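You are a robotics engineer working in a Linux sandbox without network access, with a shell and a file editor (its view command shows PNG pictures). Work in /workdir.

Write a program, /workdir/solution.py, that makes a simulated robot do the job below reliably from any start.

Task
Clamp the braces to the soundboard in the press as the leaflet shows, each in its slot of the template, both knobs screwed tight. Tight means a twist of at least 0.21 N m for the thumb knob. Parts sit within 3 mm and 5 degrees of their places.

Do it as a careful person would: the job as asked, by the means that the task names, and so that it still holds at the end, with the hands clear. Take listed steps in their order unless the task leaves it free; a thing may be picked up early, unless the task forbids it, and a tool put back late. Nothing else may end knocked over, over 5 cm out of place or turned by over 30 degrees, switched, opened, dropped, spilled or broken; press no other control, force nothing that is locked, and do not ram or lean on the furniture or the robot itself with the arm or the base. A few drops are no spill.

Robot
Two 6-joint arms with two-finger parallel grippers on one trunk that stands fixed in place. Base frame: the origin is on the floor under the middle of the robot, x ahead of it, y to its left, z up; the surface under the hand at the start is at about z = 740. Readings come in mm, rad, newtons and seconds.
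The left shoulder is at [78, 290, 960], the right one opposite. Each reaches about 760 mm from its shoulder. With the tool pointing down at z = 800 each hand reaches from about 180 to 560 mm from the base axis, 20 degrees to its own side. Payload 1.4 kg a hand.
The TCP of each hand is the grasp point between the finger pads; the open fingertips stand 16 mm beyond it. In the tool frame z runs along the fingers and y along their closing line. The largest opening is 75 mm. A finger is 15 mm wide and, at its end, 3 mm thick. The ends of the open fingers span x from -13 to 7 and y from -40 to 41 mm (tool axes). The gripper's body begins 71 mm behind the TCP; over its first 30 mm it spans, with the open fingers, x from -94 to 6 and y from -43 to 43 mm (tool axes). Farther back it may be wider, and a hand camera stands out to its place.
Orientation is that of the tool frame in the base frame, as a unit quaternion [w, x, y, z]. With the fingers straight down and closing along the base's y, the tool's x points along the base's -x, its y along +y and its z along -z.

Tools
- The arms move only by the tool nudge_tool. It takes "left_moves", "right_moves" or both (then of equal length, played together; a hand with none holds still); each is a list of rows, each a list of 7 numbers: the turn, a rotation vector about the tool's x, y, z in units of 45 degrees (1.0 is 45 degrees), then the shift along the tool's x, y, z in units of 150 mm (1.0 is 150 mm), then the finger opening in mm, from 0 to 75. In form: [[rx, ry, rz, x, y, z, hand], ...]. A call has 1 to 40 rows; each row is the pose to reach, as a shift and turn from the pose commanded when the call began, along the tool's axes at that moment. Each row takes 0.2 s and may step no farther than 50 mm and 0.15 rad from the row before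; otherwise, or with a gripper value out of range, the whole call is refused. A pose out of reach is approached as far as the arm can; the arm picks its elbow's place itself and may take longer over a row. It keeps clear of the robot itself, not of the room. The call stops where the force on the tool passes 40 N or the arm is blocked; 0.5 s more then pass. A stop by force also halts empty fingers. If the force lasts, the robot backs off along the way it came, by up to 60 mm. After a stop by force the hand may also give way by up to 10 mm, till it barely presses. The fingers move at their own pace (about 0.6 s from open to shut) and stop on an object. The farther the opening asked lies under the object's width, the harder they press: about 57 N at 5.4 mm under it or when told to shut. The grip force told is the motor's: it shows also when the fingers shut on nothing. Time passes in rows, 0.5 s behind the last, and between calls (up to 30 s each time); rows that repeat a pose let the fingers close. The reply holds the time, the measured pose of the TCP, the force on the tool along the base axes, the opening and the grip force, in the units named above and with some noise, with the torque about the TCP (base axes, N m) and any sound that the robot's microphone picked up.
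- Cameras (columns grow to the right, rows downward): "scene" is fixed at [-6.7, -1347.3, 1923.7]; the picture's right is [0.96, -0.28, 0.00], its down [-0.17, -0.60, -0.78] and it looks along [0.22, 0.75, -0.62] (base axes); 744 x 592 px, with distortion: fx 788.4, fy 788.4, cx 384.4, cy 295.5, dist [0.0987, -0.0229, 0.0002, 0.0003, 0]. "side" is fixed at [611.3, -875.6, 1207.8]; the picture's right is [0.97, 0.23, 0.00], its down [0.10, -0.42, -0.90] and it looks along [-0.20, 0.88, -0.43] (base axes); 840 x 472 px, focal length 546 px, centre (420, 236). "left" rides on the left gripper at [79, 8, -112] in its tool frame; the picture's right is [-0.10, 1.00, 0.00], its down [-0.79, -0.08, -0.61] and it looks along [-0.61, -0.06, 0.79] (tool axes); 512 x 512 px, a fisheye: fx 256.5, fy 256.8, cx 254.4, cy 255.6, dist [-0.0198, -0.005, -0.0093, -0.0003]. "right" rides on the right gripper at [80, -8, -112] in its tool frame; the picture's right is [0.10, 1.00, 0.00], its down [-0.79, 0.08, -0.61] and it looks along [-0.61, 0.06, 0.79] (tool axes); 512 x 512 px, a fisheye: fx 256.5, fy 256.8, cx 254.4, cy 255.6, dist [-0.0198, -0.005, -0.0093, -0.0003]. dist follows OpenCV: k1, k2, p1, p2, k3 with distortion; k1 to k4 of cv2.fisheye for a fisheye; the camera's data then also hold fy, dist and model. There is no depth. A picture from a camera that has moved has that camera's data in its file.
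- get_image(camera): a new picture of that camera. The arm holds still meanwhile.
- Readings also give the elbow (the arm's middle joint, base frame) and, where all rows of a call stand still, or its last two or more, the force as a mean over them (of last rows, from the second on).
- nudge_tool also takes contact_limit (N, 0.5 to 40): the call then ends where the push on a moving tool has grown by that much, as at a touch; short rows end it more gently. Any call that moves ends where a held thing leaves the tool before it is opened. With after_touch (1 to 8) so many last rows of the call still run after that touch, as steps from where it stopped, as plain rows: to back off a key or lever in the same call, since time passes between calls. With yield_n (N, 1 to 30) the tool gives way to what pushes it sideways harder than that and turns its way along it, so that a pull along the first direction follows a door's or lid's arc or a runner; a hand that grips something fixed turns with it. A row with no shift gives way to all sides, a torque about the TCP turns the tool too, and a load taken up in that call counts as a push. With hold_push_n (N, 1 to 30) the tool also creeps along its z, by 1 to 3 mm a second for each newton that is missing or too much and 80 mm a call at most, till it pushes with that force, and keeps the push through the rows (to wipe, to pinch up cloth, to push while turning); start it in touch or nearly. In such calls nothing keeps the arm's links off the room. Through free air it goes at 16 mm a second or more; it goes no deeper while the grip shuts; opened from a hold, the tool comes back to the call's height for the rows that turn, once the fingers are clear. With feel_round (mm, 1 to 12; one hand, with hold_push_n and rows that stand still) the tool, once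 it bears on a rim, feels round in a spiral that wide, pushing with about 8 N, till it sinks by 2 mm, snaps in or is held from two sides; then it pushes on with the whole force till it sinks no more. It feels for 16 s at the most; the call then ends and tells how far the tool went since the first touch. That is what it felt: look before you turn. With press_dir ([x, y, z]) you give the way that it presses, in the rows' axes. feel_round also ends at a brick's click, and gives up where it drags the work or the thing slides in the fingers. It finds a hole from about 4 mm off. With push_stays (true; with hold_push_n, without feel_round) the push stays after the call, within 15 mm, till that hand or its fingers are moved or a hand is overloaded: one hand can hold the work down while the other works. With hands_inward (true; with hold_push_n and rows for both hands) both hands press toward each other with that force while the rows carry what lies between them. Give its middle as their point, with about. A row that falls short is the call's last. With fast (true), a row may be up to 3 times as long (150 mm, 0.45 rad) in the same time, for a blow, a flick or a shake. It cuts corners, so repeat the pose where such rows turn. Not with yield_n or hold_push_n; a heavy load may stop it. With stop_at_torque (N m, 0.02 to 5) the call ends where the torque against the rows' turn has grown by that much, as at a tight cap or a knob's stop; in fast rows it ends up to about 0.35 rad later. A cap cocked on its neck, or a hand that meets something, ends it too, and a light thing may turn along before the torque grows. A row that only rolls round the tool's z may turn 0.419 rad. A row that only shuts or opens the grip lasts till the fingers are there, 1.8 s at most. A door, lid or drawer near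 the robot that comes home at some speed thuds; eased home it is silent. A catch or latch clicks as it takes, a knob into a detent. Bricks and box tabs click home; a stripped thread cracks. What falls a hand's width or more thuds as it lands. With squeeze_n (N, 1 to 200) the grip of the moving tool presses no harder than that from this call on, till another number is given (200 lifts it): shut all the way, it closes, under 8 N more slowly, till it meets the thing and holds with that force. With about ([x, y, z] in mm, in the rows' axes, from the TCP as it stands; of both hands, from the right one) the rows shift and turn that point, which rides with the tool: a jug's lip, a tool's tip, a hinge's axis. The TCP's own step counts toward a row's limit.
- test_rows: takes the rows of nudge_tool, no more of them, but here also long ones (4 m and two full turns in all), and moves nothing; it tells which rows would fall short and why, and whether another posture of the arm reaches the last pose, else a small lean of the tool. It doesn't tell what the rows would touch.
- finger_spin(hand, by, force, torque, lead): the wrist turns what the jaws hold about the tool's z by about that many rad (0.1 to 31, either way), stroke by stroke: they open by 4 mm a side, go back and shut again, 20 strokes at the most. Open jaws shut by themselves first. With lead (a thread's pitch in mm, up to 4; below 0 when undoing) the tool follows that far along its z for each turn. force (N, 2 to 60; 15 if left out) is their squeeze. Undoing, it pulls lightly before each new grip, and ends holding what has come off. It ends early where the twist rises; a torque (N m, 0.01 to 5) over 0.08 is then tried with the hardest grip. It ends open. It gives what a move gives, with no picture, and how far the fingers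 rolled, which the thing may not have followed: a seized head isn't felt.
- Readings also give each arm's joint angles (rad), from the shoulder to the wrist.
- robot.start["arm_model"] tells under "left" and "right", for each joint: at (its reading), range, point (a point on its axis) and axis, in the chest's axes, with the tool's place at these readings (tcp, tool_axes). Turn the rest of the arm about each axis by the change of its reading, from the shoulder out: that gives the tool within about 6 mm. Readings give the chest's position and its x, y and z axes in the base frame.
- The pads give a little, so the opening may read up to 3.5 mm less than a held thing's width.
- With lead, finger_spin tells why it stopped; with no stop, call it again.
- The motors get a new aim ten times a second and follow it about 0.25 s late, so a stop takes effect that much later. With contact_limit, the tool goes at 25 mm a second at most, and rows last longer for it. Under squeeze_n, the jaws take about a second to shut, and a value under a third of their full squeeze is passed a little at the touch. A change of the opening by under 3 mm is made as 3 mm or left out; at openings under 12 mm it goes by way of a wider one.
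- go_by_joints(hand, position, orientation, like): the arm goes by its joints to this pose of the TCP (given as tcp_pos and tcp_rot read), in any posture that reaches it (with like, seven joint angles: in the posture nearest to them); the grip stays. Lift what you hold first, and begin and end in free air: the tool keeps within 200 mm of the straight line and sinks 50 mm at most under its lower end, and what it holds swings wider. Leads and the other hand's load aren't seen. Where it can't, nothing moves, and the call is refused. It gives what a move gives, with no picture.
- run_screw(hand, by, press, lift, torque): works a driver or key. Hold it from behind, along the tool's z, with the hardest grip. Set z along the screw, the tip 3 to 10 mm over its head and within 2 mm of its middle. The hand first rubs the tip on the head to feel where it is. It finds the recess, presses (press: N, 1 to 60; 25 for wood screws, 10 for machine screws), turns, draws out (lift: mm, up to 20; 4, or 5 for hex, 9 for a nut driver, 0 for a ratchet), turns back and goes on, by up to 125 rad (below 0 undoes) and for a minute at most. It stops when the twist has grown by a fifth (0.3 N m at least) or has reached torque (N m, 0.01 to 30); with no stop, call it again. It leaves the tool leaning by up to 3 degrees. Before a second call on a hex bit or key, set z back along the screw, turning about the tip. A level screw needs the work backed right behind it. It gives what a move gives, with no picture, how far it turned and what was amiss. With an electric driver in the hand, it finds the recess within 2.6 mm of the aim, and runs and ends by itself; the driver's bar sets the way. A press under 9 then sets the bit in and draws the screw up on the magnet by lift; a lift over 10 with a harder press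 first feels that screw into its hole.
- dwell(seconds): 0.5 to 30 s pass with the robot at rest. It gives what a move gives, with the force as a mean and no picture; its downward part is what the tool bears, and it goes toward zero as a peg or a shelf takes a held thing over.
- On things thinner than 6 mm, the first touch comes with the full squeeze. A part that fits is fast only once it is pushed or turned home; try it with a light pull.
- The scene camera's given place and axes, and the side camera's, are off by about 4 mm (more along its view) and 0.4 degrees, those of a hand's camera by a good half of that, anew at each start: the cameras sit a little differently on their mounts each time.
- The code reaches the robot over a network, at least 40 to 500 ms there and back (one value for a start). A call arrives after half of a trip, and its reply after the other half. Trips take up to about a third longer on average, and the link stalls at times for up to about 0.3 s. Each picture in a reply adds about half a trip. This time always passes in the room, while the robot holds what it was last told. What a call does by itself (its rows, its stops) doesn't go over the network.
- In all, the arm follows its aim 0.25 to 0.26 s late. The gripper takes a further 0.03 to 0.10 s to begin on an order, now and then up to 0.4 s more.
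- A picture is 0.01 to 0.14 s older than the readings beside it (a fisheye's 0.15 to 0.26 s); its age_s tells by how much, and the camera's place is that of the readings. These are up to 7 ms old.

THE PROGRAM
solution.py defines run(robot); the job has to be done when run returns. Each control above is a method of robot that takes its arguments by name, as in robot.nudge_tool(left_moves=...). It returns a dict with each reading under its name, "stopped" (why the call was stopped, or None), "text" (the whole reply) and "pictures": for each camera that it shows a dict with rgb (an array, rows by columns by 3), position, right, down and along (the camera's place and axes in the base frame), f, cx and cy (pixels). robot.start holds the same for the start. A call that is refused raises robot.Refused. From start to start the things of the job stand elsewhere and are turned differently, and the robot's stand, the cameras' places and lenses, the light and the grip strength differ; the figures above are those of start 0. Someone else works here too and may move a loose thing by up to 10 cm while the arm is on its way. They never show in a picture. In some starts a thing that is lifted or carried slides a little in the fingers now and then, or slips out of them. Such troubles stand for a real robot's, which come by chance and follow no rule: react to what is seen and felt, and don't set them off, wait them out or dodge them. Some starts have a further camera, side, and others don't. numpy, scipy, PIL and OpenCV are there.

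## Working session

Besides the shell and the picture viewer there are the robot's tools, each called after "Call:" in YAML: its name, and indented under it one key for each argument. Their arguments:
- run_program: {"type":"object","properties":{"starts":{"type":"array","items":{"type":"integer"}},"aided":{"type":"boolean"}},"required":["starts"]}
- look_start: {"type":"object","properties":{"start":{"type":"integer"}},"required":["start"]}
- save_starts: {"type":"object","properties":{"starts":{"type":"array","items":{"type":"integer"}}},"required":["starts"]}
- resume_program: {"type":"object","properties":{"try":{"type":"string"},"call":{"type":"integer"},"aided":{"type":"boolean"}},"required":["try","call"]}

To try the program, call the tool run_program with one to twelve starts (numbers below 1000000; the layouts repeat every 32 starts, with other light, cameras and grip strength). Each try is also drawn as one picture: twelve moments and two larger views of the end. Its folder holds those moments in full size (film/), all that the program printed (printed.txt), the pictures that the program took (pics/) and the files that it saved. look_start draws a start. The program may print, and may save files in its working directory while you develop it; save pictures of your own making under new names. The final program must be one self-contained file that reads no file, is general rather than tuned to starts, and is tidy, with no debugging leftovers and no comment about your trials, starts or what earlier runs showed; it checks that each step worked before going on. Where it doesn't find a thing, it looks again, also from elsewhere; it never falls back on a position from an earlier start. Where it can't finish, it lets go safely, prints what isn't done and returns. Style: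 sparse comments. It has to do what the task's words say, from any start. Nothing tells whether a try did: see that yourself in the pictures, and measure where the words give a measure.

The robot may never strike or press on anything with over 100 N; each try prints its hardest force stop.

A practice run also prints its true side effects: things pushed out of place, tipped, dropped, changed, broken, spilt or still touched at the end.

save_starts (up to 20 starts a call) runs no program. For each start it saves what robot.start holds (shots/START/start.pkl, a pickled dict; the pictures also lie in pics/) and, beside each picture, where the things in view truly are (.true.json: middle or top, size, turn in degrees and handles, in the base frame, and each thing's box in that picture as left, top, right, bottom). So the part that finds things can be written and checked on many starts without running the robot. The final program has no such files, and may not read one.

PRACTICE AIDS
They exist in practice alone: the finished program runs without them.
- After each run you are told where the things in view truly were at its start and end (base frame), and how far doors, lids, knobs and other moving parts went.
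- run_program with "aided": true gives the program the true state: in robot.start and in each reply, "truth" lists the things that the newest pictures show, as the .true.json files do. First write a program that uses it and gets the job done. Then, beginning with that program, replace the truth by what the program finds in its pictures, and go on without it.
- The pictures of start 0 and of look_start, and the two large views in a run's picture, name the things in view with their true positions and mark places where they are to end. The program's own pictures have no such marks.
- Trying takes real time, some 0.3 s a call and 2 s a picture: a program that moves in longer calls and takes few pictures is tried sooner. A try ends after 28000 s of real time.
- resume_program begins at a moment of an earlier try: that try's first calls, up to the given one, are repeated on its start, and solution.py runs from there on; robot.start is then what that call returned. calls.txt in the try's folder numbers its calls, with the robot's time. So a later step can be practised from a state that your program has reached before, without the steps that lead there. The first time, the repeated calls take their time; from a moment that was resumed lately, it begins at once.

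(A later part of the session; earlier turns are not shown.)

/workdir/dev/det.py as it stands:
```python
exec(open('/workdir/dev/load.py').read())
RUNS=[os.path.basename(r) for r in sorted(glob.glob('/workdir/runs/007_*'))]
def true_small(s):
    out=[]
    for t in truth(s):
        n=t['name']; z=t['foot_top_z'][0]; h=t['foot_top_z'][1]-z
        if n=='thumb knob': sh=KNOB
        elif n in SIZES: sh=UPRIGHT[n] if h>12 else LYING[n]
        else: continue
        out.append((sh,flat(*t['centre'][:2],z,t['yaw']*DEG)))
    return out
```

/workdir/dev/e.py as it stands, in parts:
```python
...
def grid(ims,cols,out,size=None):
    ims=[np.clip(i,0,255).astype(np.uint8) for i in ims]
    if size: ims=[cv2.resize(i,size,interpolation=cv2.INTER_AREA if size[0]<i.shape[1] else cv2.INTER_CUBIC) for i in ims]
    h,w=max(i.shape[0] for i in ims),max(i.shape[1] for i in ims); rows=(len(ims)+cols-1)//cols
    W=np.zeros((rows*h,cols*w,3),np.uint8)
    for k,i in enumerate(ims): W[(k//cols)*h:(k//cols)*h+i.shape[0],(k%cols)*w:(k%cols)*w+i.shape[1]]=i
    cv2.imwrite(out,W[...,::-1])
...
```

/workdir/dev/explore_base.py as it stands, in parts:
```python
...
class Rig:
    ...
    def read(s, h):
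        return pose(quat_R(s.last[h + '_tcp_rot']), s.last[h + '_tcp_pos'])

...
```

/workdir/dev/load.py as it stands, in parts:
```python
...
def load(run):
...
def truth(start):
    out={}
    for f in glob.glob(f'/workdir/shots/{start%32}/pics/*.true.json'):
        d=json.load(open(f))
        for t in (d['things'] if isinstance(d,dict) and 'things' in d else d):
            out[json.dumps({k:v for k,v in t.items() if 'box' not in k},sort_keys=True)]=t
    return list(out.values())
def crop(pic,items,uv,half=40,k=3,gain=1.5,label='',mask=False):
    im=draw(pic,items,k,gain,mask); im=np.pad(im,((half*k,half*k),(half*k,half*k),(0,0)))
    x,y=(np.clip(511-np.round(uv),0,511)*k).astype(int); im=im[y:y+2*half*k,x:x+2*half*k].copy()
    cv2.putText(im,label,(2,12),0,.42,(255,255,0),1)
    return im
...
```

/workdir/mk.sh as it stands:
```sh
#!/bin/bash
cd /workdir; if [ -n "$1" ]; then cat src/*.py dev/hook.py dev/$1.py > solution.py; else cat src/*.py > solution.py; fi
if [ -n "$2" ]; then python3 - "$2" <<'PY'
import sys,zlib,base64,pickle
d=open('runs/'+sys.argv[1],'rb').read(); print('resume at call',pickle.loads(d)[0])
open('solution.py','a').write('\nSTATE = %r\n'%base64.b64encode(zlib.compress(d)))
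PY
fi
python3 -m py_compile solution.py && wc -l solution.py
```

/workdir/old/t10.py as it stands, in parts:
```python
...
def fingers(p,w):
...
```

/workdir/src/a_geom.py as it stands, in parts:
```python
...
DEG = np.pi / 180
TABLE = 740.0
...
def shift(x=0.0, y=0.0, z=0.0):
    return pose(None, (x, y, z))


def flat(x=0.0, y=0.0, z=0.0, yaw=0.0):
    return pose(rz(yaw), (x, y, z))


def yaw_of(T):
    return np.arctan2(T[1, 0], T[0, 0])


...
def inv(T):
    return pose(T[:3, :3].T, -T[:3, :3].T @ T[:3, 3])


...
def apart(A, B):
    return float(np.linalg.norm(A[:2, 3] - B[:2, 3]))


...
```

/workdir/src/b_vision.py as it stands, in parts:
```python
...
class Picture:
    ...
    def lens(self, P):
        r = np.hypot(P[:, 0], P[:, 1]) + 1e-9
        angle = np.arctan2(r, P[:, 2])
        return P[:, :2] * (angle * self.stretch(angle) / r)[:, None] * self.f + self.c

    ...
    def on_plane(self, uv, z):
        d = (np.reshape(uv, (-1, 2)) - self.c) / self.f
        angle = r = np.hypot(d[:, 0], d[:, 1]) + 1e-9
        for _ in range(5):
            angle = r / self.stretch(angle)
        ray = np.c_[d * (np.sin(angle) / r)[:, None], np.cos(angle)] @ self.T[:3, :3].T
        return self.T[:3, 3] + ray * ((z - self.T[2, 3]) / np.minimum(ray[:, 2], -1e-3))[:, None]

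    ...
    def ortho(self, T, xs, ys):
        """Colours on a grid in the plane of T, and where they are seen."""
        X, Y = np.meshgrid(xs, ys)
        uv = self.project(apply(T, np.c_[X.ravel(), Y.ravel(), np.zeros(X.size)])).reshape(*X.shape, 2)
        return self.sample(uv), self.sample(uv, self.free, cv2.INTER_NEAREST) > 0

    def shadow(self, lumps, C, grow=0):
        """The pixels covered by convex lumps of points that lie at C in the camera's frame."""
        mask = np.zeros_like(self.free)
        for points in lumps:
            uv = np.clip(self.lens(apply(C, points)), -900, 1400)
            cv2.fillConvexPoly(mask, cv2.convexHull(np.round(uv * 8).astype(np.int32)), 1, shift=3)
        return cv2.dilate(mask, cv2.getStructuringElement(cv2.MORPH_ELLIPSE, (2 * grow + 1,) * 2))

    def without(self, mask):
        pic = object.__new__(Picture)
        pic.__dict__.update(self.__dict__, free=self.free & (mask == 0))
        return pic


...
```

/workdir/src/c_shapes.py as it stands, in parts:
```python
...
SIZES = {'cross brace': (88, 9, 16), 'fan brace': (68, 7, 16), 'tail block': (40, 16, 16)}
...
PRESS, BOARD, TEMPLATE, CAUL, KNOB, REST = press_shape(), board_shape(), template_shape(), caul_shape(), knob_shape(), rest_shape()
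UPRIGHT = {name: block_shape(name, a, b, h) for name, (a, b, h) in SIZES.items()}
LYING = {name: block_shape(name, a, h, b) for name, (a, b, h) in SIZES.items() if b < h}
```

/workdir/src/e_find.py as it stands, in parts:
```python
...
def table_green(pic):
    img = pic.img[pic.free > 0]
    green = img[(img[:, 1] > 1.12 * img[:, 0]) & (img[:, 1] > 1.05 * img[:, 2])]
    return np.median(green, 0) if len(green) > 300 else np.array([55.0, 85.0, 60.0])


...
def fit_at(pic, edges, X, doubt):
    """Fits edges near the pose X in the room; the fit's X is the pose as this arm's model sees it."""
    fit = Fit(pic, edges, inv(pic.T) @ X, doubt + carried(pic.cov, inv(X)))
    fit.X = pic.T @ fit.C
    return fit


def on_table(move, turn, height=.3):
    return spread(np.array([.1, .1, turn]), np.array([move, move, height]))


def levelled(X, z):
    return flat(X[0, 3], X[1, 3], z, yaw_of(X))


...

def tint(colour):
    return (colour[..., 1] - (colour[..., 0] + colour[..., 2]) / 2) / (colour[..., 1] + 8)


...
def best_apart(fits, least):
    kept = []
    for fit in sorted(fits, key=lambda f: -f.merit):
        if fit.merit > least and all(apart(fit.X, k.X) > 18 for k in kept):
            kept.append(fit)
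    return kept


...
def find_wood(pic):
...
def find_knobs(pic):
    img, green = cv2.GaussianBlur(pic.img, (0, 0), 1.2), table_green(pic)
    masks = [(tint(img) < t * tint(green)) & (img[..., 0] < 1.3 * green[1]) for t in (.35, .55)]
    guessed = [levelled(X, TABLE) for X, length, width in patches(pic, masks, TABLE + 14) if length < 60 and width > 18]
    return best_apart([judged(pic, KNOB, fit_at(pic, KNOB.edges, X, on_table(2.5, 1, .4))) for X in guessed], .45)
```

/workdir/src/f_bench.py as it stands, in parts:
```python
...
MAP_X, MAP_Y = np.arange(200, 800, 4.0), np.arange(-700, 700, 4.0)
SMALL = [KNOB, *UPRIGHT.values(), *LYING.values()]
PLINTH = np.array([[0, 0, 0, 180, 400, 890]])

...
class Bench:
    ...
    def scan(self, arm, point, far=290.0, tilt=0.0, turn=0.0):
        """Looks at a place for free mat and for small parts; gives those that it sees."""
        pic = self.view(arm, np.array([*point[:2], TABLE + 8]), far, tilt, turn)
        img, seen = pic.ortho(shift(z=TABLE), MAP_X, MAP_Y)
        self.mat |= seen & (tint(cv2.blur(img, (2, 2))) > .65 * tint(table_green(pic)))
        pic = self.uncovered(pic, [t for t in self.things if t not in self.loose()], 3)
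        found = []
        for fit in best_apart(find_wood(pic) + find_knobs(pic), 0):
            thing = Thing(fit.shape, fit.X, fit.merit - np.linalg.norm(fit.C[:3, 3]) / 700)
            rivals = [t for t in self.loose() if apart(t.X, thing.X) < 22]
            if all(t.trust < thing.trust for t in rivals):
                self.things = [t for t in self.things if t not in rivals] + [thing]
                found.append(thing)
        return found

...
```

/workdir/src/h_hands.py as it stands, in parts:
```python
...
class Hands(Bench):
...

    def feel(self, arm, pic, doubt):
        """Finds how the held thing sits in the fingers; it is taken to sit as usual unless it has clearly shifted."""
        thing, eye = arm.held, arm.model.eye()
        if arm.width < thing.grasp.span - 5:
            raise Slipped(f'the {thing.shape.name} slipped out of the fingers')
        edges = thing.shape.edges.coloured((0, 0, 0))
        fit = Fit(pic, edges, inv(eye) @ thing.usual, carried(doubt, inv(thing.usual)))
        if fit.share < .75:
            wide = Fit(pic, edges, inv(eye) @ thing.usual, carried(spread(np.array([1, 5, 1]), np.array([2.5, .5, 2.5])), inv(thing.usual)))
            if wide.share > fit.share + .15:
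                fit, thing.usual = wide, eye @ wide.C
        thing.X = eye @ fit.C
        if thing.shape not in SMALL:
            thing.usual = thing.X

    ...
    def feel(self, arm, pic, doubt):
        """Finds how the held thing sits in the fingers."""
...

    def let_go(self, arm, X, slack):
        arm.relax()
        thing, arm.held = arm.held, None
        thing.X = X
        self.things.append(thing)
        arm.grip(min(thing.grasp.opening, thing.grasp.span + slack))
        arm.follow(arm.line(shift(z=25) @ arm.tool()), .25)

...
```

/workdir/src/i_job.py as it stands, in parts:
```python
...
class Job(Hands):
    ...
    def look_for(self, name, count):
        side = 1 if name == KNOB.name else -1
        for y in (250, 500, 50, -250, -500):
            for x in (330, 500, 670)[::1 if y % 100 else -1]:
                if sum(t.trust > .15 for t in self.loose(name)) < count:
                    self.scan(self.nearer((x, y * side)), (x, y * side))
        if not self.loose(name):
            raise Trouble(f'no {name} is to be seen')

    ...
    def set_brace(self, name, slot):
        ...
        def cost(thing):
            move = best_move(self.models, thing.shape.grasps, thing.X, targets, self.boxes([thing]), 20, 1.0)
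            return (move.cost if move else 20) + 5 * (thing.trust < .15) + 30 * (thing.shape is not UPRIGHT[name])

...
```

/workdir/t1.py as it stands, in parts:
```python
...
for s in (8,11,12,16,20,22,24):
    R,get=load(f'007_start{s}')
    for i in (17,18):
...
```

View /tmp/a.png

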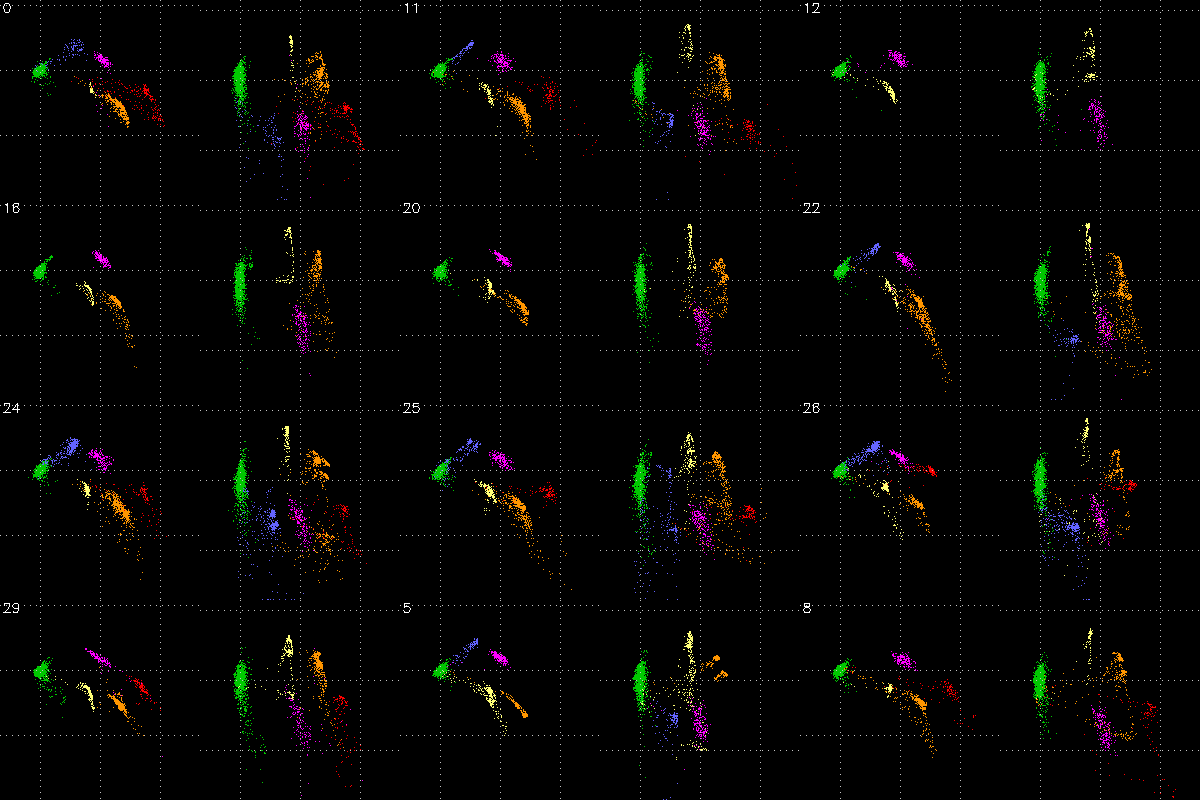

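```bash
cd /workdir && python3 - <<'E'
s=open('src/e_find.py').read()
i=s.index('def tint(colour):')
s=s[:i]+'''# Redness and blueness of the things, as logarithms against the mat's colour.
PALETTE = {'mat': [(0, 0), (.06, -.08)], 'knob': [(.24, .17)], 'holder': [(.45, .12), (.56, .04)], 'template': [(1.15, -.9)],
           'cross brace': [(.38, -.12), (.46, -.27)], 'fan brace': [(.62, -.23), (.69, -.38), (.78, -.6)],
           'tail block': [(.8, -.05), (.92, -.18), (1.02, -.35)]}


def stuff(pic):
    """For each name in the palette, the pixels that have its colour."""
    img = np.log((cv2.GaussianBlur(pic.img, (0, 0), .9) + 4) / (table_green(pic) + 4)).astype(np.float32)
    red, blue = img[..., 0] - img[..., 1], img[..., 2] - img[..., 1]
    gaps = np.array([np.min([(red - r) ** 2 + (blue - b) ** 2 for r, b in hues], 0) for hues in PALETTE.values()])
    nearest = gaps.argmin(0)
    masks = {name: (nearest == k).astype(np.uint8) for k, name in enumerate(PALETTE)}
    masks['knob'] &= img[..., 1] < 0
    return masks


def moments(pic, mask, z):
    """Level pose, length and width of a patch that is taken to lie at height z."""
    P = pic.on_plane(cv2.findNonZero(mask), z)[:, :2]
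    spreads, axes = np.linalg.eigh(np.cov(P.T))
    return flat(*P.mean(0), z, np.arctan2(axes[1, 1], axes[0, 1])), *np.sqrt(12 * np.abs(spreads[::-1]))


def patches(pic, mask):
    mask = cv2.morphologyEx(cv2.morphologyEx(mask, cv2.MORPH_OPEN, np.ones((3, 3))), cv2.MORPH_CLOSE, np.ones((5, 5)))
    count, labels, stats, _ = cv2.connectedComponentsWithStats(mask & pic.free, connectivity=4)
    return [(labels == k).astype(np.uint8) for k in range(1, count) if 50 < stats[k, 4] < 20000]


def judged(pic, masks, shape, fit):
    """Gives a fit its merit: how well the shape's colour fills its silhouette and ends there, and how its edges agree."""
    body = pic.shadow(shape.lumps, fit.C)
    inner, rim, outer = (op(body, np.ones((k, k))) for op, k in ((cv2.erode, 3), (cv2.dilate, 5), (cv2.dilate, 11)))
    mine, seen = masks[shape.name], pic.free
    filled = (mine & inner & seen).sum() / max((inner & seen).sum(), 20)
    spilt = (mine & seen & (outer - rim)).sum() / max((inner & seen).sum(), 20)
    fit.shape, fit.shown = shape, (body & seen).sum() / max(body.sum(), 1)
    fit.merit = (.6 * filled + .4 * fit.share - 1.5 * spilt) * min(1.0, .35 + .65 * fit.shown)
    fit.on_mat = (masks['mat'] & seen & (outer - rim)).sum() / max((seen & (outer - rim)).sum(), 20)
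    return fit


def fit_patch(pic, masks, shape, patch):
    """Fits a small part, on the mat or in the holder, to a patch of its colour."""
    around = cv2.dilate(patch, np.ones((9, 9)))
    in_holder = shape.name in SIZES and (around & masks['holder']).sum() > 1.5 * (around & masks['mat']).sum()
    z, doubt = (TABLE + 4, 1.2) if in_holder else (TABLE, .4)
    goal = moments(pic, patch, z + shape.top / 2)[0]
    X = levelled(goal, z)
    for _ in range(3):
        body = pic.shadow(shape.lumps, inv(pic.T) @ X) & pic.free
        if body.sum() > 20:
            now = moments(pic, body, z + shape.top / 2)[0]
            turn = (yaw_of(goal) - yaw_of(now) + np.pi / 2) % np.pi - np.pi / 2
            X = shift(*goal[:3, 3] - now[:3, 3]) @ X @ flat(yaw=turn * (shape is not KNOB))
    return judged(pic, masks, shape, Placed(pic, shape.edges, X, on_table(1.5, 2, doubt)))


def find_small(pic, masks):
    fits = []
    for name in [KNOB.name, *SIZES]:
        for patch in patches(pic, masks[name]):
            X, length, width = moments(pic, patch, TABLE + 10)
            if X[0, 3] > 170 and np.linalg.norm(pic.T[:3, 3] - X[:3, 3]) < 480 and width < 55:
                fits += [fit_patch(pic, masks, s, patch) for s in SMALL if s.name == name and .45 < length / np.ptp(s.outline[:, 0]) < 1.9]
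    kept = []
    for fit in sorted(fits, key=lambda f: -f.merit):
        if fit.merit > .55 and all(apart(fit.X, k.X) > 14 for k in kept) and (fit.shape is not KNOB or fit.on_mat > .4):
            kept.append(fit)
    return kept
'''
s=s.replace("Placed(pic, shape.edges, X, on_table(1.5, 2, doubt))","fit_at(pic, shape.edges, X, on_table(1.5, 2, doubt))")
open('src/e_find.py','w').write(s)
s=open('src/f_bench.py').read()
s=s.replace("SMALL = [KNOB, *UPRIGHT.values(), *LYING.values()]\n","")
s=s.replace('''        img, seen = pic.ortho(shift(z=TABLE), MAP_X, MAP_Y)
        self.mat |= seen & (tint(cv2.blur(img, (2, 2))) > .65 * tint(table_green(pic)))
''','''        masks = stuff(pic)
        self.mat |= pic.without(1 - masks['mat']).ortho(shift(z=TABLE), MAP_X, MAP_Y)[1]
''').replace("for fit in best_apart(find_wood(pic) + find_knobs(pic), 0):","for fit in find_small(pic, masks):")
open('src/f_bench.py','w').write(s)
s=open('src/c_shapes.py').read()
s+="SMALL = [KNOB, *UPRIGHT.values(), *LYING.values()]\n"
open('src/c_shapes.py','w').write(s)
s=open('src/h_hands.py').read()
i=s.index('    def feel(self, arm, pic, doubt):\n        """Finds how the held thing sits in the fingers."""'); j=s.index('    def let_go')
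open('src/h_hands.py','w').write(s[:i]+s[j:])
E
cat > dev/dett.py <<'E'
exec(open('/workdir/dev/det.py').read())
import sys
bad=[];miss=[];n=0;t0=time.time();err=[]
for run in RUNS:
    R,get=load(run); s=int(run.split('start')[1]); TS=true_small(s); best={k:[] for k in range(len(TS))}
    big=[]
    for t in truth(s):
        sh={'spruce soundboard':BOARD,'orange template':TEMPLATE,'press base':PRESS,'clear caul':CAUL}.get(t['name'])
        if sh:
            X=flat(*t['centre'][:2],740 if sh is CAUL else 764,t['yaw']*DEG); big.append((sh,X))
            if sh in (BOARD,TEMPLATE): big.append((REST,X@shift(z=-24)))
    for i in range(11,len(R['pics'])):
        pic=get(i); masks=stuff(pic); n+=1
        for sh,X in big: pic=pic.without(pic.shadow(sh.lumps,inv(pic.T)@X,3))
        fits=find_small(pic,masks); got=set()
        for f in fits:
            k=min(range(len(TS)),key=lambda k:apart(TS[k][1],f.X)); d=apart(TS[k][1],f.X); dist=np.linalg.norm(f.C[:3,3])
            if d<15 and TS[k][0] is f.shape: best[k].append(f'{f.merit:.2f}/{d:.0f}'); got.add(k); err.append(d)
            else: bad.append(crop(pic,[(f.shape.edges,f.C)],pic.lens(f.C[None,:3,3])[0],50,2,1.4,f'{s}/{i} {f.shape.name[:3]}{f.shape.top} m{f.merit:.2f} d{d:.0f} {dist:.0f}',True))
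        for k,(sh,X) in enumerate(TS):
            C=inv(pic.T)@X; b=pic.shadow(sh.lumps,C)
            if k not in got and np.linalg.norm(C[:3,3])<430 and C[2,3]>100 and (b&pic.free).sum()>.7*b.sum()>0:
                miss.append(crop(pic,[],pic.lens(C[None,:3,3])[0],50,2,1.4,f'MISS {s}/{i} {sh.name[:3]}{sh.top} {np.linalg.norm(C[:3,3]):.0f}',True))
    print(s,' | '.join(f'{TS[k][0].name[:3]}{TS[k][0].top} '+','.join(v) for k,v in best.items()))
print(n,len(bad),len(miss),(time.time()-t0)/n,np.median(err))
grid((bad+miss)[:42],7,'/tmp/a.png')
E
python3 dev/dett.py
```

```text
0 cro16 0.99/1,0.83/1,0.91/0 | cro16 0.79/2,0.85/1 | tai16 0.88/1,0.79/3 | fan16 0.82/3,0.85/2,0.56/4 | fan16 0.85/3,0.73/2,0.87/2,0.86/1 | fan16 0.86/4,0.83/0,0.85/2 | kno17 0.76/9,0.74/6,0.77/9,0.76/9 | kno17 0.81/10,0.73/10,0.63/7,0.83/10
11 cro16 0.93/6,0.95/7 | cro16 0.95/8,0.95/9,0.96/9 | tai16 0.74/8,0.83/9 | fan16 0.89/9,0.96/12,0.84/14 | fan16 0.85/8 | fan16 0.83/9,0.88/11,0.90/10,0.84/12 | kno17 0.84/5,0.84/2 | kno17 0.80/5,0.92/3
12 cro16 0.56/9,0.68/13 | cro16  | tai16  | fan16 0.73/14,0.72/14,0.85/14 | fan16 0.77/8,0.83/9 | fan16  | kno17  | kno17 
16 cro16 0.98/9,0.99/7 | cro16 0.56/8 | tai16 0.87/7,0.82/7 | fan16 0.88/9,0.85/7,0.84/7 | fan16 0.90/6,0.81/7 | fan16 0.87/7,0.65/3,0.83/5 | kno17 0.74/15,0.58/13 | kno17 0.83/14,0.92/13
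20 cro16 0.87/10,0.86/8 | cro16 0.91/9,0.84/7 | tai16 0.79/7,0.86/10,0.80/9 | fan16 0.91/11,0.91/9,0.95/10 | fan7 0.84/11,0.82/7,0.55/7,0.98/11 | fan16 0.90/9,0.85/12 | kno17 0.75/9,0.70/3,0.73/11,0.88/11 | kno17 0.93/7,0.84/6,0.81/3
22 cro16 0.80/7,0.76/9,1.00/8 | cro16 0.99/8 | tai16 0.83/8,0.66/7 | fan16 0.84/8,0.87/10,0.83/7 | fan16 0.89/6,0.77/10,0.88/7,0.85/5 | fan16 0.95/3 | kno17 0.85/10,0.73/10,0.92/10 | kno17 0.70/10,0.73/10
24 cro16 0.87/5,0.73/7,0.87/7 | cro16 0.87/6,0.99/8 | tai16 0.75/7,0.73/8,0.80/7,0.81/10 | fan16  | fan16 0.82/6,0.77/7,0.96/8 | fan7 0.86/6,0.84/8,0.57/8,0.96/10,0.82/9 | kno17 0.88/2,0.95/4 | kno17 0.84/4,0.72/3,0.78/4,0.87/1
25 cro16 0.91/3,0.81/2 | cro16 0.63/5,0.89/5,0.88/3 | tai16 0.80/3,0.71/3,0.79/3,0.70/5 | fan16 0.84/4,0.94/2 | fan16 0.86/3,0.79/3,0.57/7,0.80/5,0.90/2 | fan16 0.83/1,0.79/2,0.80/4 | kno17 0.79/3,0.63/6,0.76/5 | kno17 0.81/8,0.68/8,0.83/7,0.87/11
26 cro16 0.85/8,0.84/9,0.86/10 | cro16 0.90/12,0.86/13,0.88/13 | tai16 0.72/10,0.79/12 | fan16 0.81/11,0.76/12,0.82/13 | fan16 0.90/14 | fan16 0.78/14 | kno17 0.71/9,0.57/6,0.71/6 | kno17 0.88/10,0.78/6,0.82/7
29 cro16 0.81/10,0.91/8 | cro16 0.79/11,0.95/8,0.89/8,0.96/8 | tai16 0.83/8,0.82/7,0.85/7 | fan16 0.84/6,0.66/5,0.74/5 | fan16 0.88/3,0.86/1 | fan16 0.80/7,0.84/6 | kno17 0.81/14 | kno17 
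5 cro16 0.73/13,0.87/12,0.99/13 | cro16  | tai16  | fan16 0.87/14 | fan7 0.76/14 | fan16  | kno17 0.88/5,0.78/4,0.88/6 | kno17 0.94/3,0.97/3
8 cro16  | cro16 0.97/14 | tai16 0.56/15,0.74/15,0.67/13 | fan16 0.90/14,0.89/12 | fan16 0.84/15 | fan16 0.92/12,0.89/12 | kno17  | kno17 0.87/15
132 63 49 0.1151213122136665 7.598254587341264
```

View /tmp/a.png

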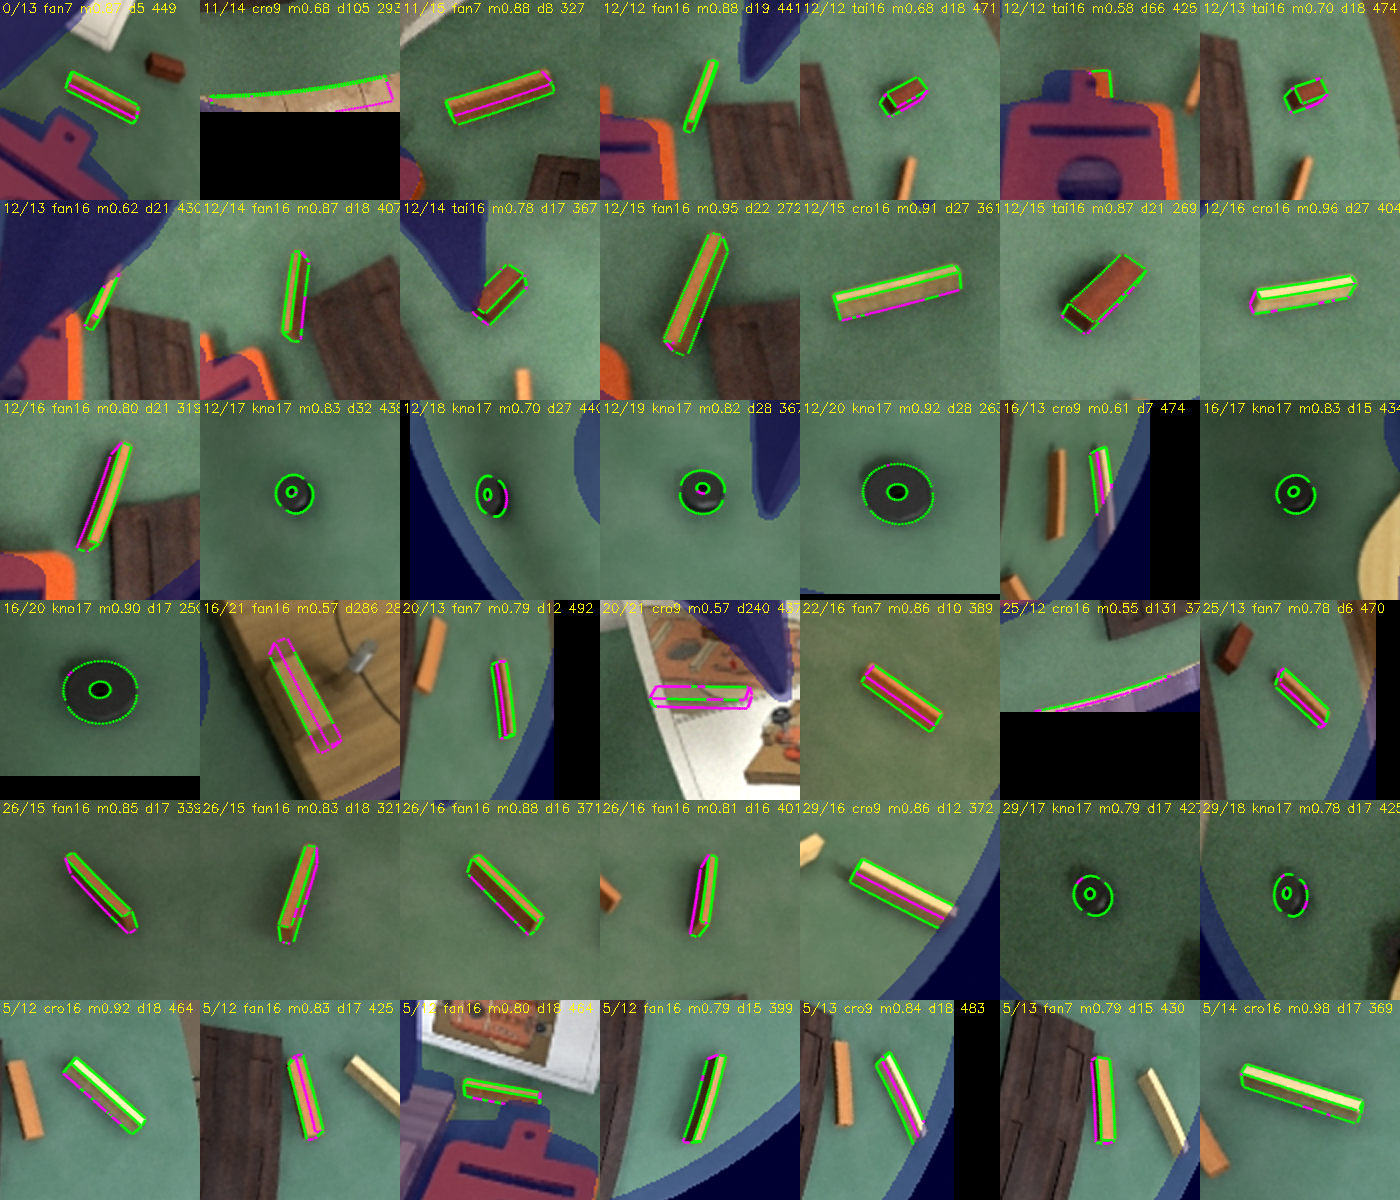

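```bash
cd /workdir && cat > /tmp/v.py <<'E'
exec(open('/workdir/dev/det.py').read())
out=[]
for s,i in [(0,13),(11,15),(20,13),(22,16),(29,16),(5,13),(25,13)]:
    R,get=load(f'007_start{s}'); pic=get(i); masks=stuff(pic)
    for name in LYING:
        for patch in patches(pic,masks[name]):
            X,l,w=moments(pic,patch,750)
            if not 40<l<130 or w>40: continue
            f=[fit_patch(pic,masks,sh,patch) for sh in (UPRIGHT[name],LYING[name])]
            if f[1].merit>max(f[0].merit,.7):
                for g in f: out.append(crop(pic,[(g.shape.edges,g.C)],pic.lens(g.C[None,:3,3])[0],35,4,1.4,f'{s}/{i} {g.shape.top} m{g.merit:.2f} sh{g.share:.2f} z{g.X[2,3]:.1f}'))
grid(out,4,'/tmp/a.png')
E
python3 /tmp/v.py
```

```text
(no output)
```

View /tmp/a.png

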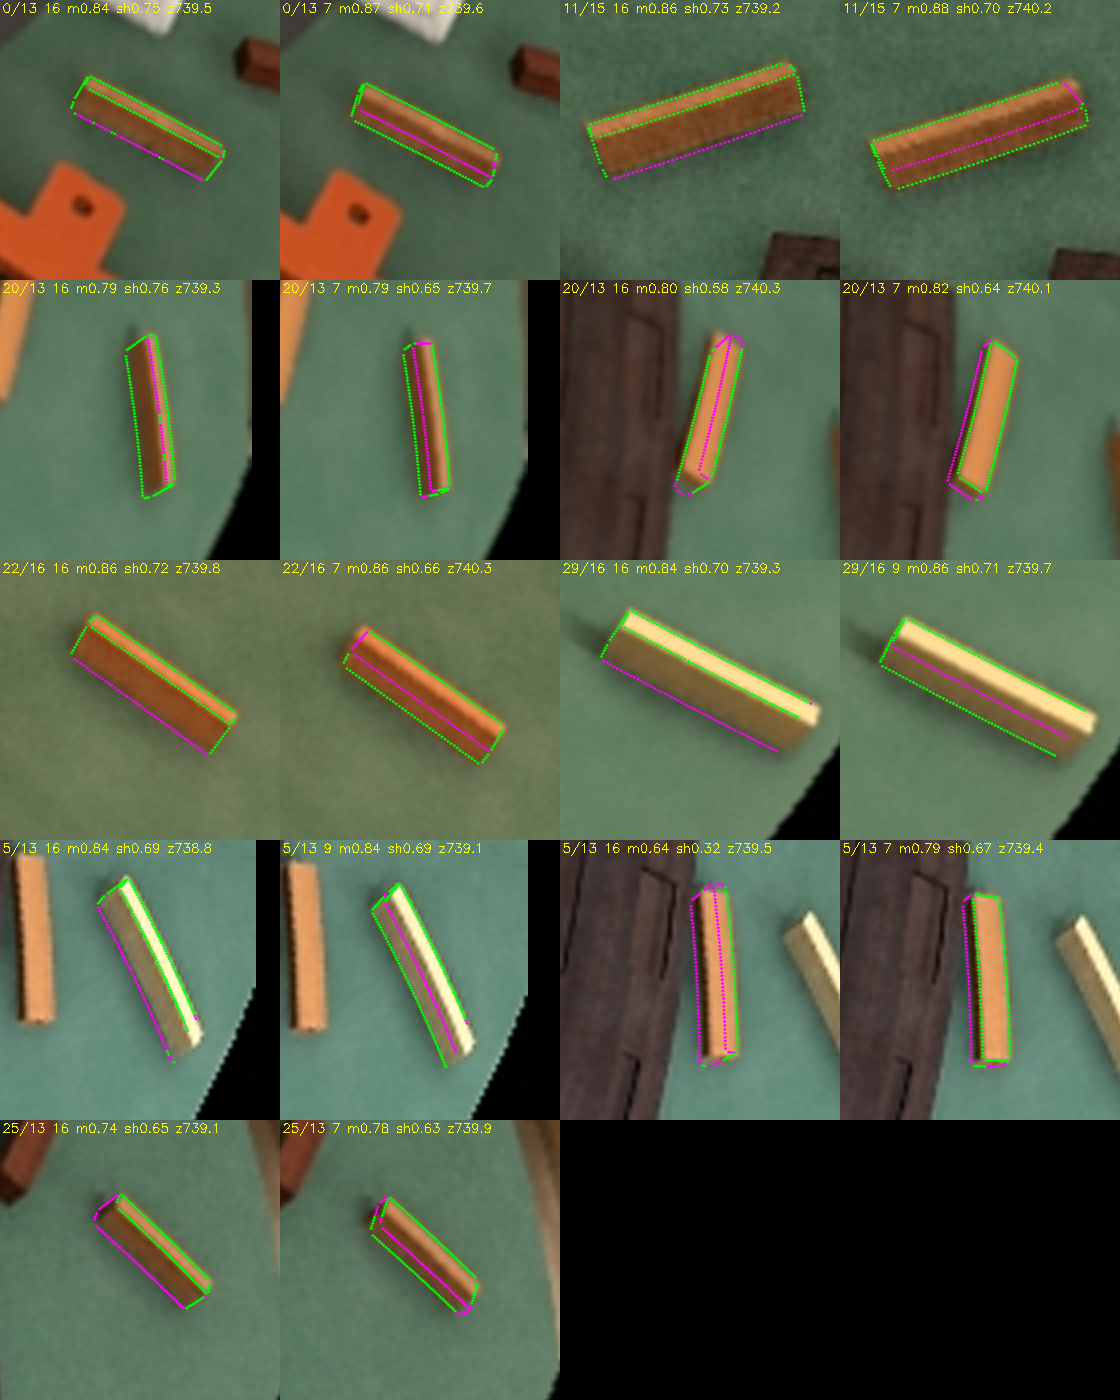

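```bash
cd /workdir && python3 - <<'E'
s=open('src/e_find.py').read()
i=s.index('def judged'); j=s.index('def fit_patch')
s=s[:i]+'''def judged(pic, masks, shape, fit):
    """Gives a fit its merit: how well the shape's colour fills its silhouette and ends there, and how its top's edges agree."""
    body = pic.shadow(shape.lumps, fit.C)
    inner, rim, outer = (op(body, np.ones((k, k))) & pic.free for op, k in ((cv2.erode, 3), (cv2.dilate, 5), (cv2.dilate, 11)))
    fit.shape, fit.merit, around = shape, 0.0, outer - rim
    if fit.good >= 15 and inner.sum() > 20:
        filled, spilt = ((masks[shape.name] & part).sum() / inner.sum() for part in (inner, around))
        top = fit.hits @ (shape.edges.P[fit.seen, 2] > shape.top - .1) / max(1, np.sum(shape.edges.P[fit.seen, 2] > shape.top - .1))
        fit.merit = (.55 * filled + .35 * top + .1 * fit.share - 1.5 * spilt) * (.35 + .65 * (body & pic.free).sum() / body.sum())
        ground = masks['mat'] if shape is KNOB else masks['mat'] | masks['holder']
        fit.merit *= min(1, .3 + (ground & around).sum() / max(1, around.sum()))
    return fit


'''+s[j:]
s=s.replace(" and (fit.shape is not KNOB or fit.on_mat > .4)","")
open('src/e_find.py','w').write(s)
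s=open('dev/dett.py').read()
s=s.replace("d<15","d<36")
open('dev/dett.py','w').write(s)
E
python3 dev/dett.py
```

```text
0 cro16 0.65/1,0.61/1,0.62/0 | cro16 0.55/2,0.61/1 | tai16 0.55/1 | fan16 0.57/3,0.60/2 | fan16 0.55/3,0.61/2,0.62/1 | fan16 0.57/4,0.58/0,0.59/2 | kno17  | kno17 
11 cro16 0.60/6,0.61/7 | cro16 0.63/8,0.62/9,0.64/9 | tai16  | fan16 0.57/9,0.63/12,0.56/14 | fan16 0.61/8 | fan16 0.57/9,0.57/11,0.59/12 | kno17 0.61/5,0.56/2 | kno17 0.62/3
12 cro16  | cro16 0.63/27,0.64/27 | tai16 0.58/21 | fan16 0.59/14 | fan16  | fan16 0.58/18,0.63/22,0.56/21 | kno17 0.59/28 | kno17 
16 cro16 0.65/9,0.65/7 | cro16  | tai16 0.55/7 | fan16 0.55/9,0.59/7 | fan16 0.60/6,0.56/7 | fan16 0.59/7,0.61/5 | kno17 0.57/17 | kno17 0.58/13
20 cro16 0.62/10,0.62/8 | cro16 0.63/9,0.61/7 | tai16 0.56/10 | fan16 0.57/11,0.59/9,0.62/10 | fan7 0.60/11,0.65/11 | fan16 0.61/9,0.55/12 | kno17  | kno17 0.64/7
22 cro16 0.56/7,0.65/8 | cro16 0.65/8 | tai16  | fan16 0.61/8,0.57/10,0.58/7 | fan16 0.58/6,0.61/7,0.57/5 | fan16 0.63/3 | kno17 0.58/10 | kno17 
24 cro16 0.62/5,0.62/7 | cro16 0.62/6,0.65/8 | tai16  | fan16  | fan16 0.62/8 | fan7 0.61/6,0.60/8,0.64/10,0.58/9 | kno17 0.56/2,0.64/4 | kno17 
25 cro16 0.60/3,0.58/2 | cro16 0.63/5,0.62/3 | tai16  | fan16 0.55/4,0.60/2 | fan16 0.56/3,0.62/2 | fan16 0.59/1,0.58/4 | kno17  | kno17 
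26 cro16 0.62/8,0.61/10 | cro16 0.61/12,0.59/13,0.62/13 | tai16  | fan16 0.57/11,0.58/13 | fan16 0.57/14,0.58/18,0.57/16 | fan16 0.60/17,0.59/16 | kno17  | kno17 
29 cro16 0.55/10,0.63/8 | cro16 0.63/8,0.63/8,0.64/8 | tai16 0.61/8,0.61/7,0.59/7 | fan16 0.61/6 | fan16 0.57/3,0.61/1 | fan16 0.58/7,0.60/6 | kno17  | kno17 
5 cro16 0.65/13 | cro16 0.63/18,0.65/17,0.62/20 | tai16 0.57/19 | fan16 0.57/19,0.61/14 | fan7 0.55/15,0.62/17 | fan16 0.63/16 | kno17 0.60/5,0.57/6 | kno17 0.63/3,0.64/3
8 cro16 0.62/15,0.61/20 | cro16 0.64/14,0.62/15 | tai16  | fan16 0.58/14,0.61/15,0.60/12 | fan16 0.65/16 | fan16 0.62/12,0.57/12 | kno17  | kno17 0.63/22
132 10 88 0.11059319250511401 8.09691647986797
```

View /tmp/a.png

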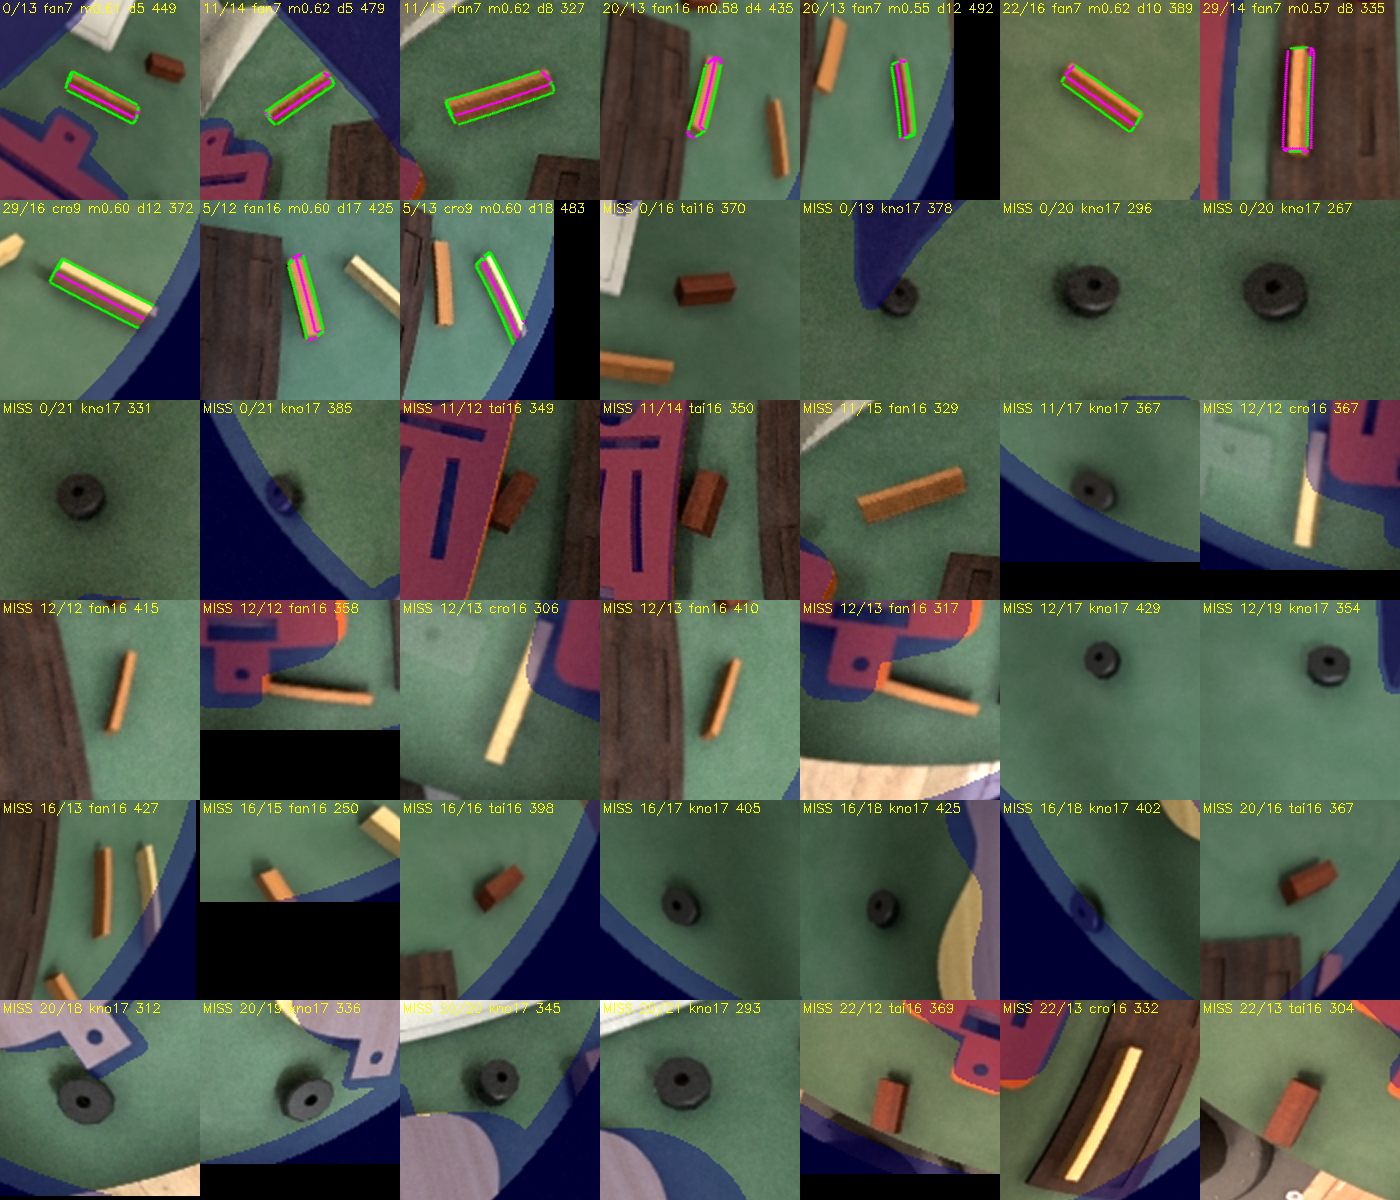

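```bash
cd /workdir && python3 - <<'E'
s=open('src/e_find.py').read()
s=s.replace("""        top = fit.hits @ (shape.edges.P[fit.seen, 2] > shape.top - .1) / max(1, np.sum(shape.edges.P[fit.seen, 2] > shape.top - .1))
        fit.merit = (.55 * filled + .35 * top + .1""","""        top = fit.hits[shape.edges.P[fit.seen, 2] > shape.top - .1]
        fit.merit = (.55 * filled + .35 * top.sum() / max(1, len(top)) + .1""")
open('src/e_find.py','w').write(s)
E
python3 dev/dett.py
```

```text
0 cro16 0.99/1,0.96/1,0.96/0 | cro16 0.90/2,0.95/1 | tai16 0.90/1,0.85/3 | fan16 0.92/3,0.95/2,0.59/4 | fan16 0.89/3,0.83/2,0.96/2,0.97/1 | fan16 0.90/4,0.91/2,0.93/0,0.94/2 | kno17 0.78/9,0.78/6,0.79/9,0.78/9 | kno17 0.82/10,0.74/10,0.62/7,0.86/10
11 cro16 0.95/6,0.95/7 | cro16 0.97/8,0.97/9,0.99/9 | tai16 0.75/8,0.86/9 | fan16 0.92/9,0.95/12,0.90/14 | fan16 0.95/8 | fan16 0.90/9,0.91/11,0.94/10,0.94/11,0.93/12 | kno17 0.82/5,0.86/2 | kno17 0.78/5,0.91/3
12 cro16 0.63/9,0.74/13 | cro16 0.98/27,0.99/27 | tai16 0.74/18,0.76/18,0.82/17,0.92/21 | fan16 0.85/14,0.83/14,0.94/14 | fan16 0.85/8,0.83/9 | fan16 0.88/19,0.61/21,0.92/18,0.97/22,0.90/21 | kno17 0.84/32,0.75/27,0.82/28,0.93/28 | kno17 
16 cro16 0.99/9,0.65/8,0.99/7 | cro16 0.58/8,0.55/10 | tai16 0.89/7,0.82/7 | fan16 0.90/9,0.88/7,0.94/7 | fan16 0.95/6,0.89/7 | fan16 0.94/7,0.65/3,0.95/5 | kno17 0.84/15,0.75/15,0.90/17 | kno17 0.85/14,0.93/13
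20 cro16 0.97/10,0.97/8 | cro16 0.98/9,0.96/7 | tai16 0.81/7,0.91/10,0.86/9 | fan16 0.92/11,0.73/7,0.94/9,0.97/10 | fan7 0.95/11,0.93/7,0.61/7,0.97/11 | fan16 0.96/9,0.88/12 | kno17 0.75/9,0.71/3,0.75/11,0.89/11 | kno17 0.96/7,0.86/6,0.88/3
22 cro16 0.91/7,0.84/9,1.00/8 | cro16 0.98/8 | tai16 0.86/8,0.71/7 | fan16 0.96/8,0.91/10,0.93/7 | fan16 0.92/6,0.81/10,0.95/7,0.88/5 | fan16 0.97/3,0.95/5 | kno17 0.87/10,0.79/10,0.92/10 | kno17 0.72/10,0.71/10
24 cro16 0.97/5,0.81/7,0.97/7 | cro16 0.97/6,0.98/8 | tai16 0.82/7,0.79/8,0.84/7,0.88/10 | fan16  | fan16 0.89/6,0.87/7,0.97/8 | fan7 0.96/6,0.95/8,0.61/8,0.97/10,0.92/9 | kno17 0.87/2,0.94/4 | kno17 0.85/4,0.78/3,0.78/4,0.88/1
25 cro16 0.91/3,0.91/2 | cro16 0.67/5,0.97/5,0.97/3 | tai16 0.87/3,0.80/3,0.74/3,0.80/5 | fan16 0.90/4,0.86/2,0.95/2 | fan16 0.88/3,0.81/3,0.60/7,0.84/5,0.96/2 | fan16 0.94/1,0.80/2,0.93/4 | kno17 0.82/3,0.66/6,0.77/5 | kno17 0.82/8,0.75/8,0.84/7,0.88/11
26 cro16 0.96/8,0.88/9,0.95/10 | cro16 0.96/12,0.94/13,0.97/13 | tai16 0.80/10,0.85/12 | fan16 0.92/11,0.87/12,0.92/13 | fan16 0.91/14,0.90/18,0.91/16 | fan16 0.89/14,0.95/17,0.93/16 | kno17 0.71/9,0.58/6,0.70/6 | kno17 0.89/10,0.79/6,0.81/7
29 cro16 0.85/10,0.97/8,0.93/9 | cro16 0.80/11,0.96/8,0.97/8,0.97/8 | tai16 0.96/8,0.95/7,0.81/7 | fan16 0.96/6,0.78/5,0.76/5 | fan16 0.89/3,0.95/1 | fan16 0.92/7,0.79/6 | kno17 0.80/17,0.81/17,0.80/14 | kno17 
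5 cro16 0.82/13,0.88/12,1.00/13 | cro16 0.98/18,0.92/19,1.00/17,0.97/20 | tai16 0.90/19,0.85/18 | fan16 0.83/18,0.91/19,0.95/14 | fan7 0.93/16,0.90/15,0.76/14,0.94/17 | fan16 0.84/15,0.95/16 | kno17 0.87/5,0.76/4,0.91/6 | kno17 0.97/3,0.96/3
8 cro16 0.97/15,0.95/20 | cro16 0.99/14,0.72/21,0.96/15 | tai16 0.56/14,0.61/15,0.83/15,0.71/13 | fan16 0.92/14,0.95/15,0.94/12 | fan16 0.87/15,0.58/20,1.00/16 | fan16 0.96/12,0.92/12 | kno17 0.75/20,0.77/16 | kno17 0.88/15,0.77/19,0.95/22
132 4 10 0.11630995165218007 8.553177236455317
```

View /tmp/a.png

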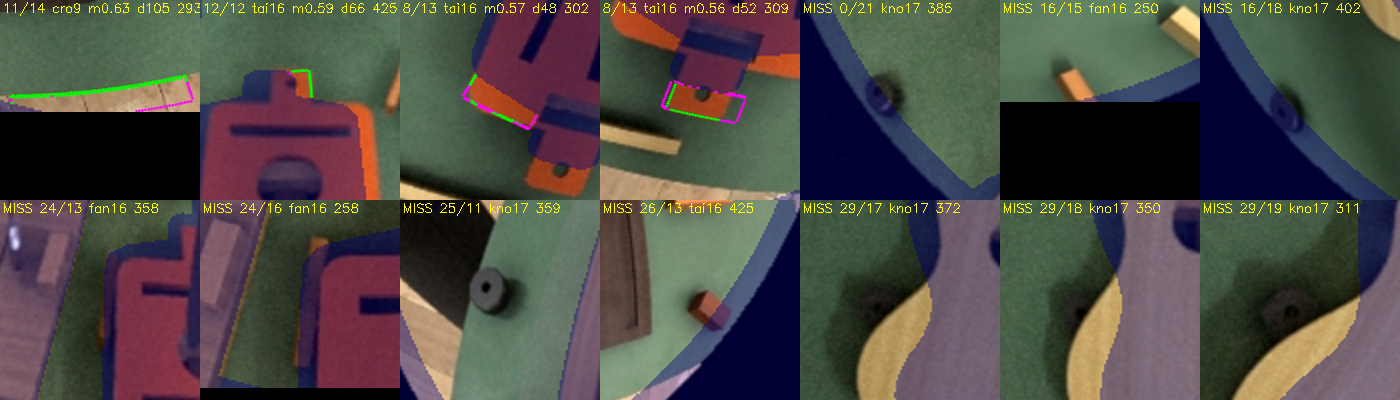

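```bash
cd /workdir && sed -i 's|fit.merit - np.linalg.norm(fit.C\[:3, 3\]) / 700|fit.merit - np.linalg.norm(fit.C[:3, 3]) / 2500|' src/f_bench.py && sed -i 's/t.trust > .15/t.trust > .62/; s/thing.trust < .15/thing.trust < .62/' src/i_job.py && ./mk.sh x4 013_start0/ck_fan2.pkl
```

```text
resume at call 328
1618 solution.py
```

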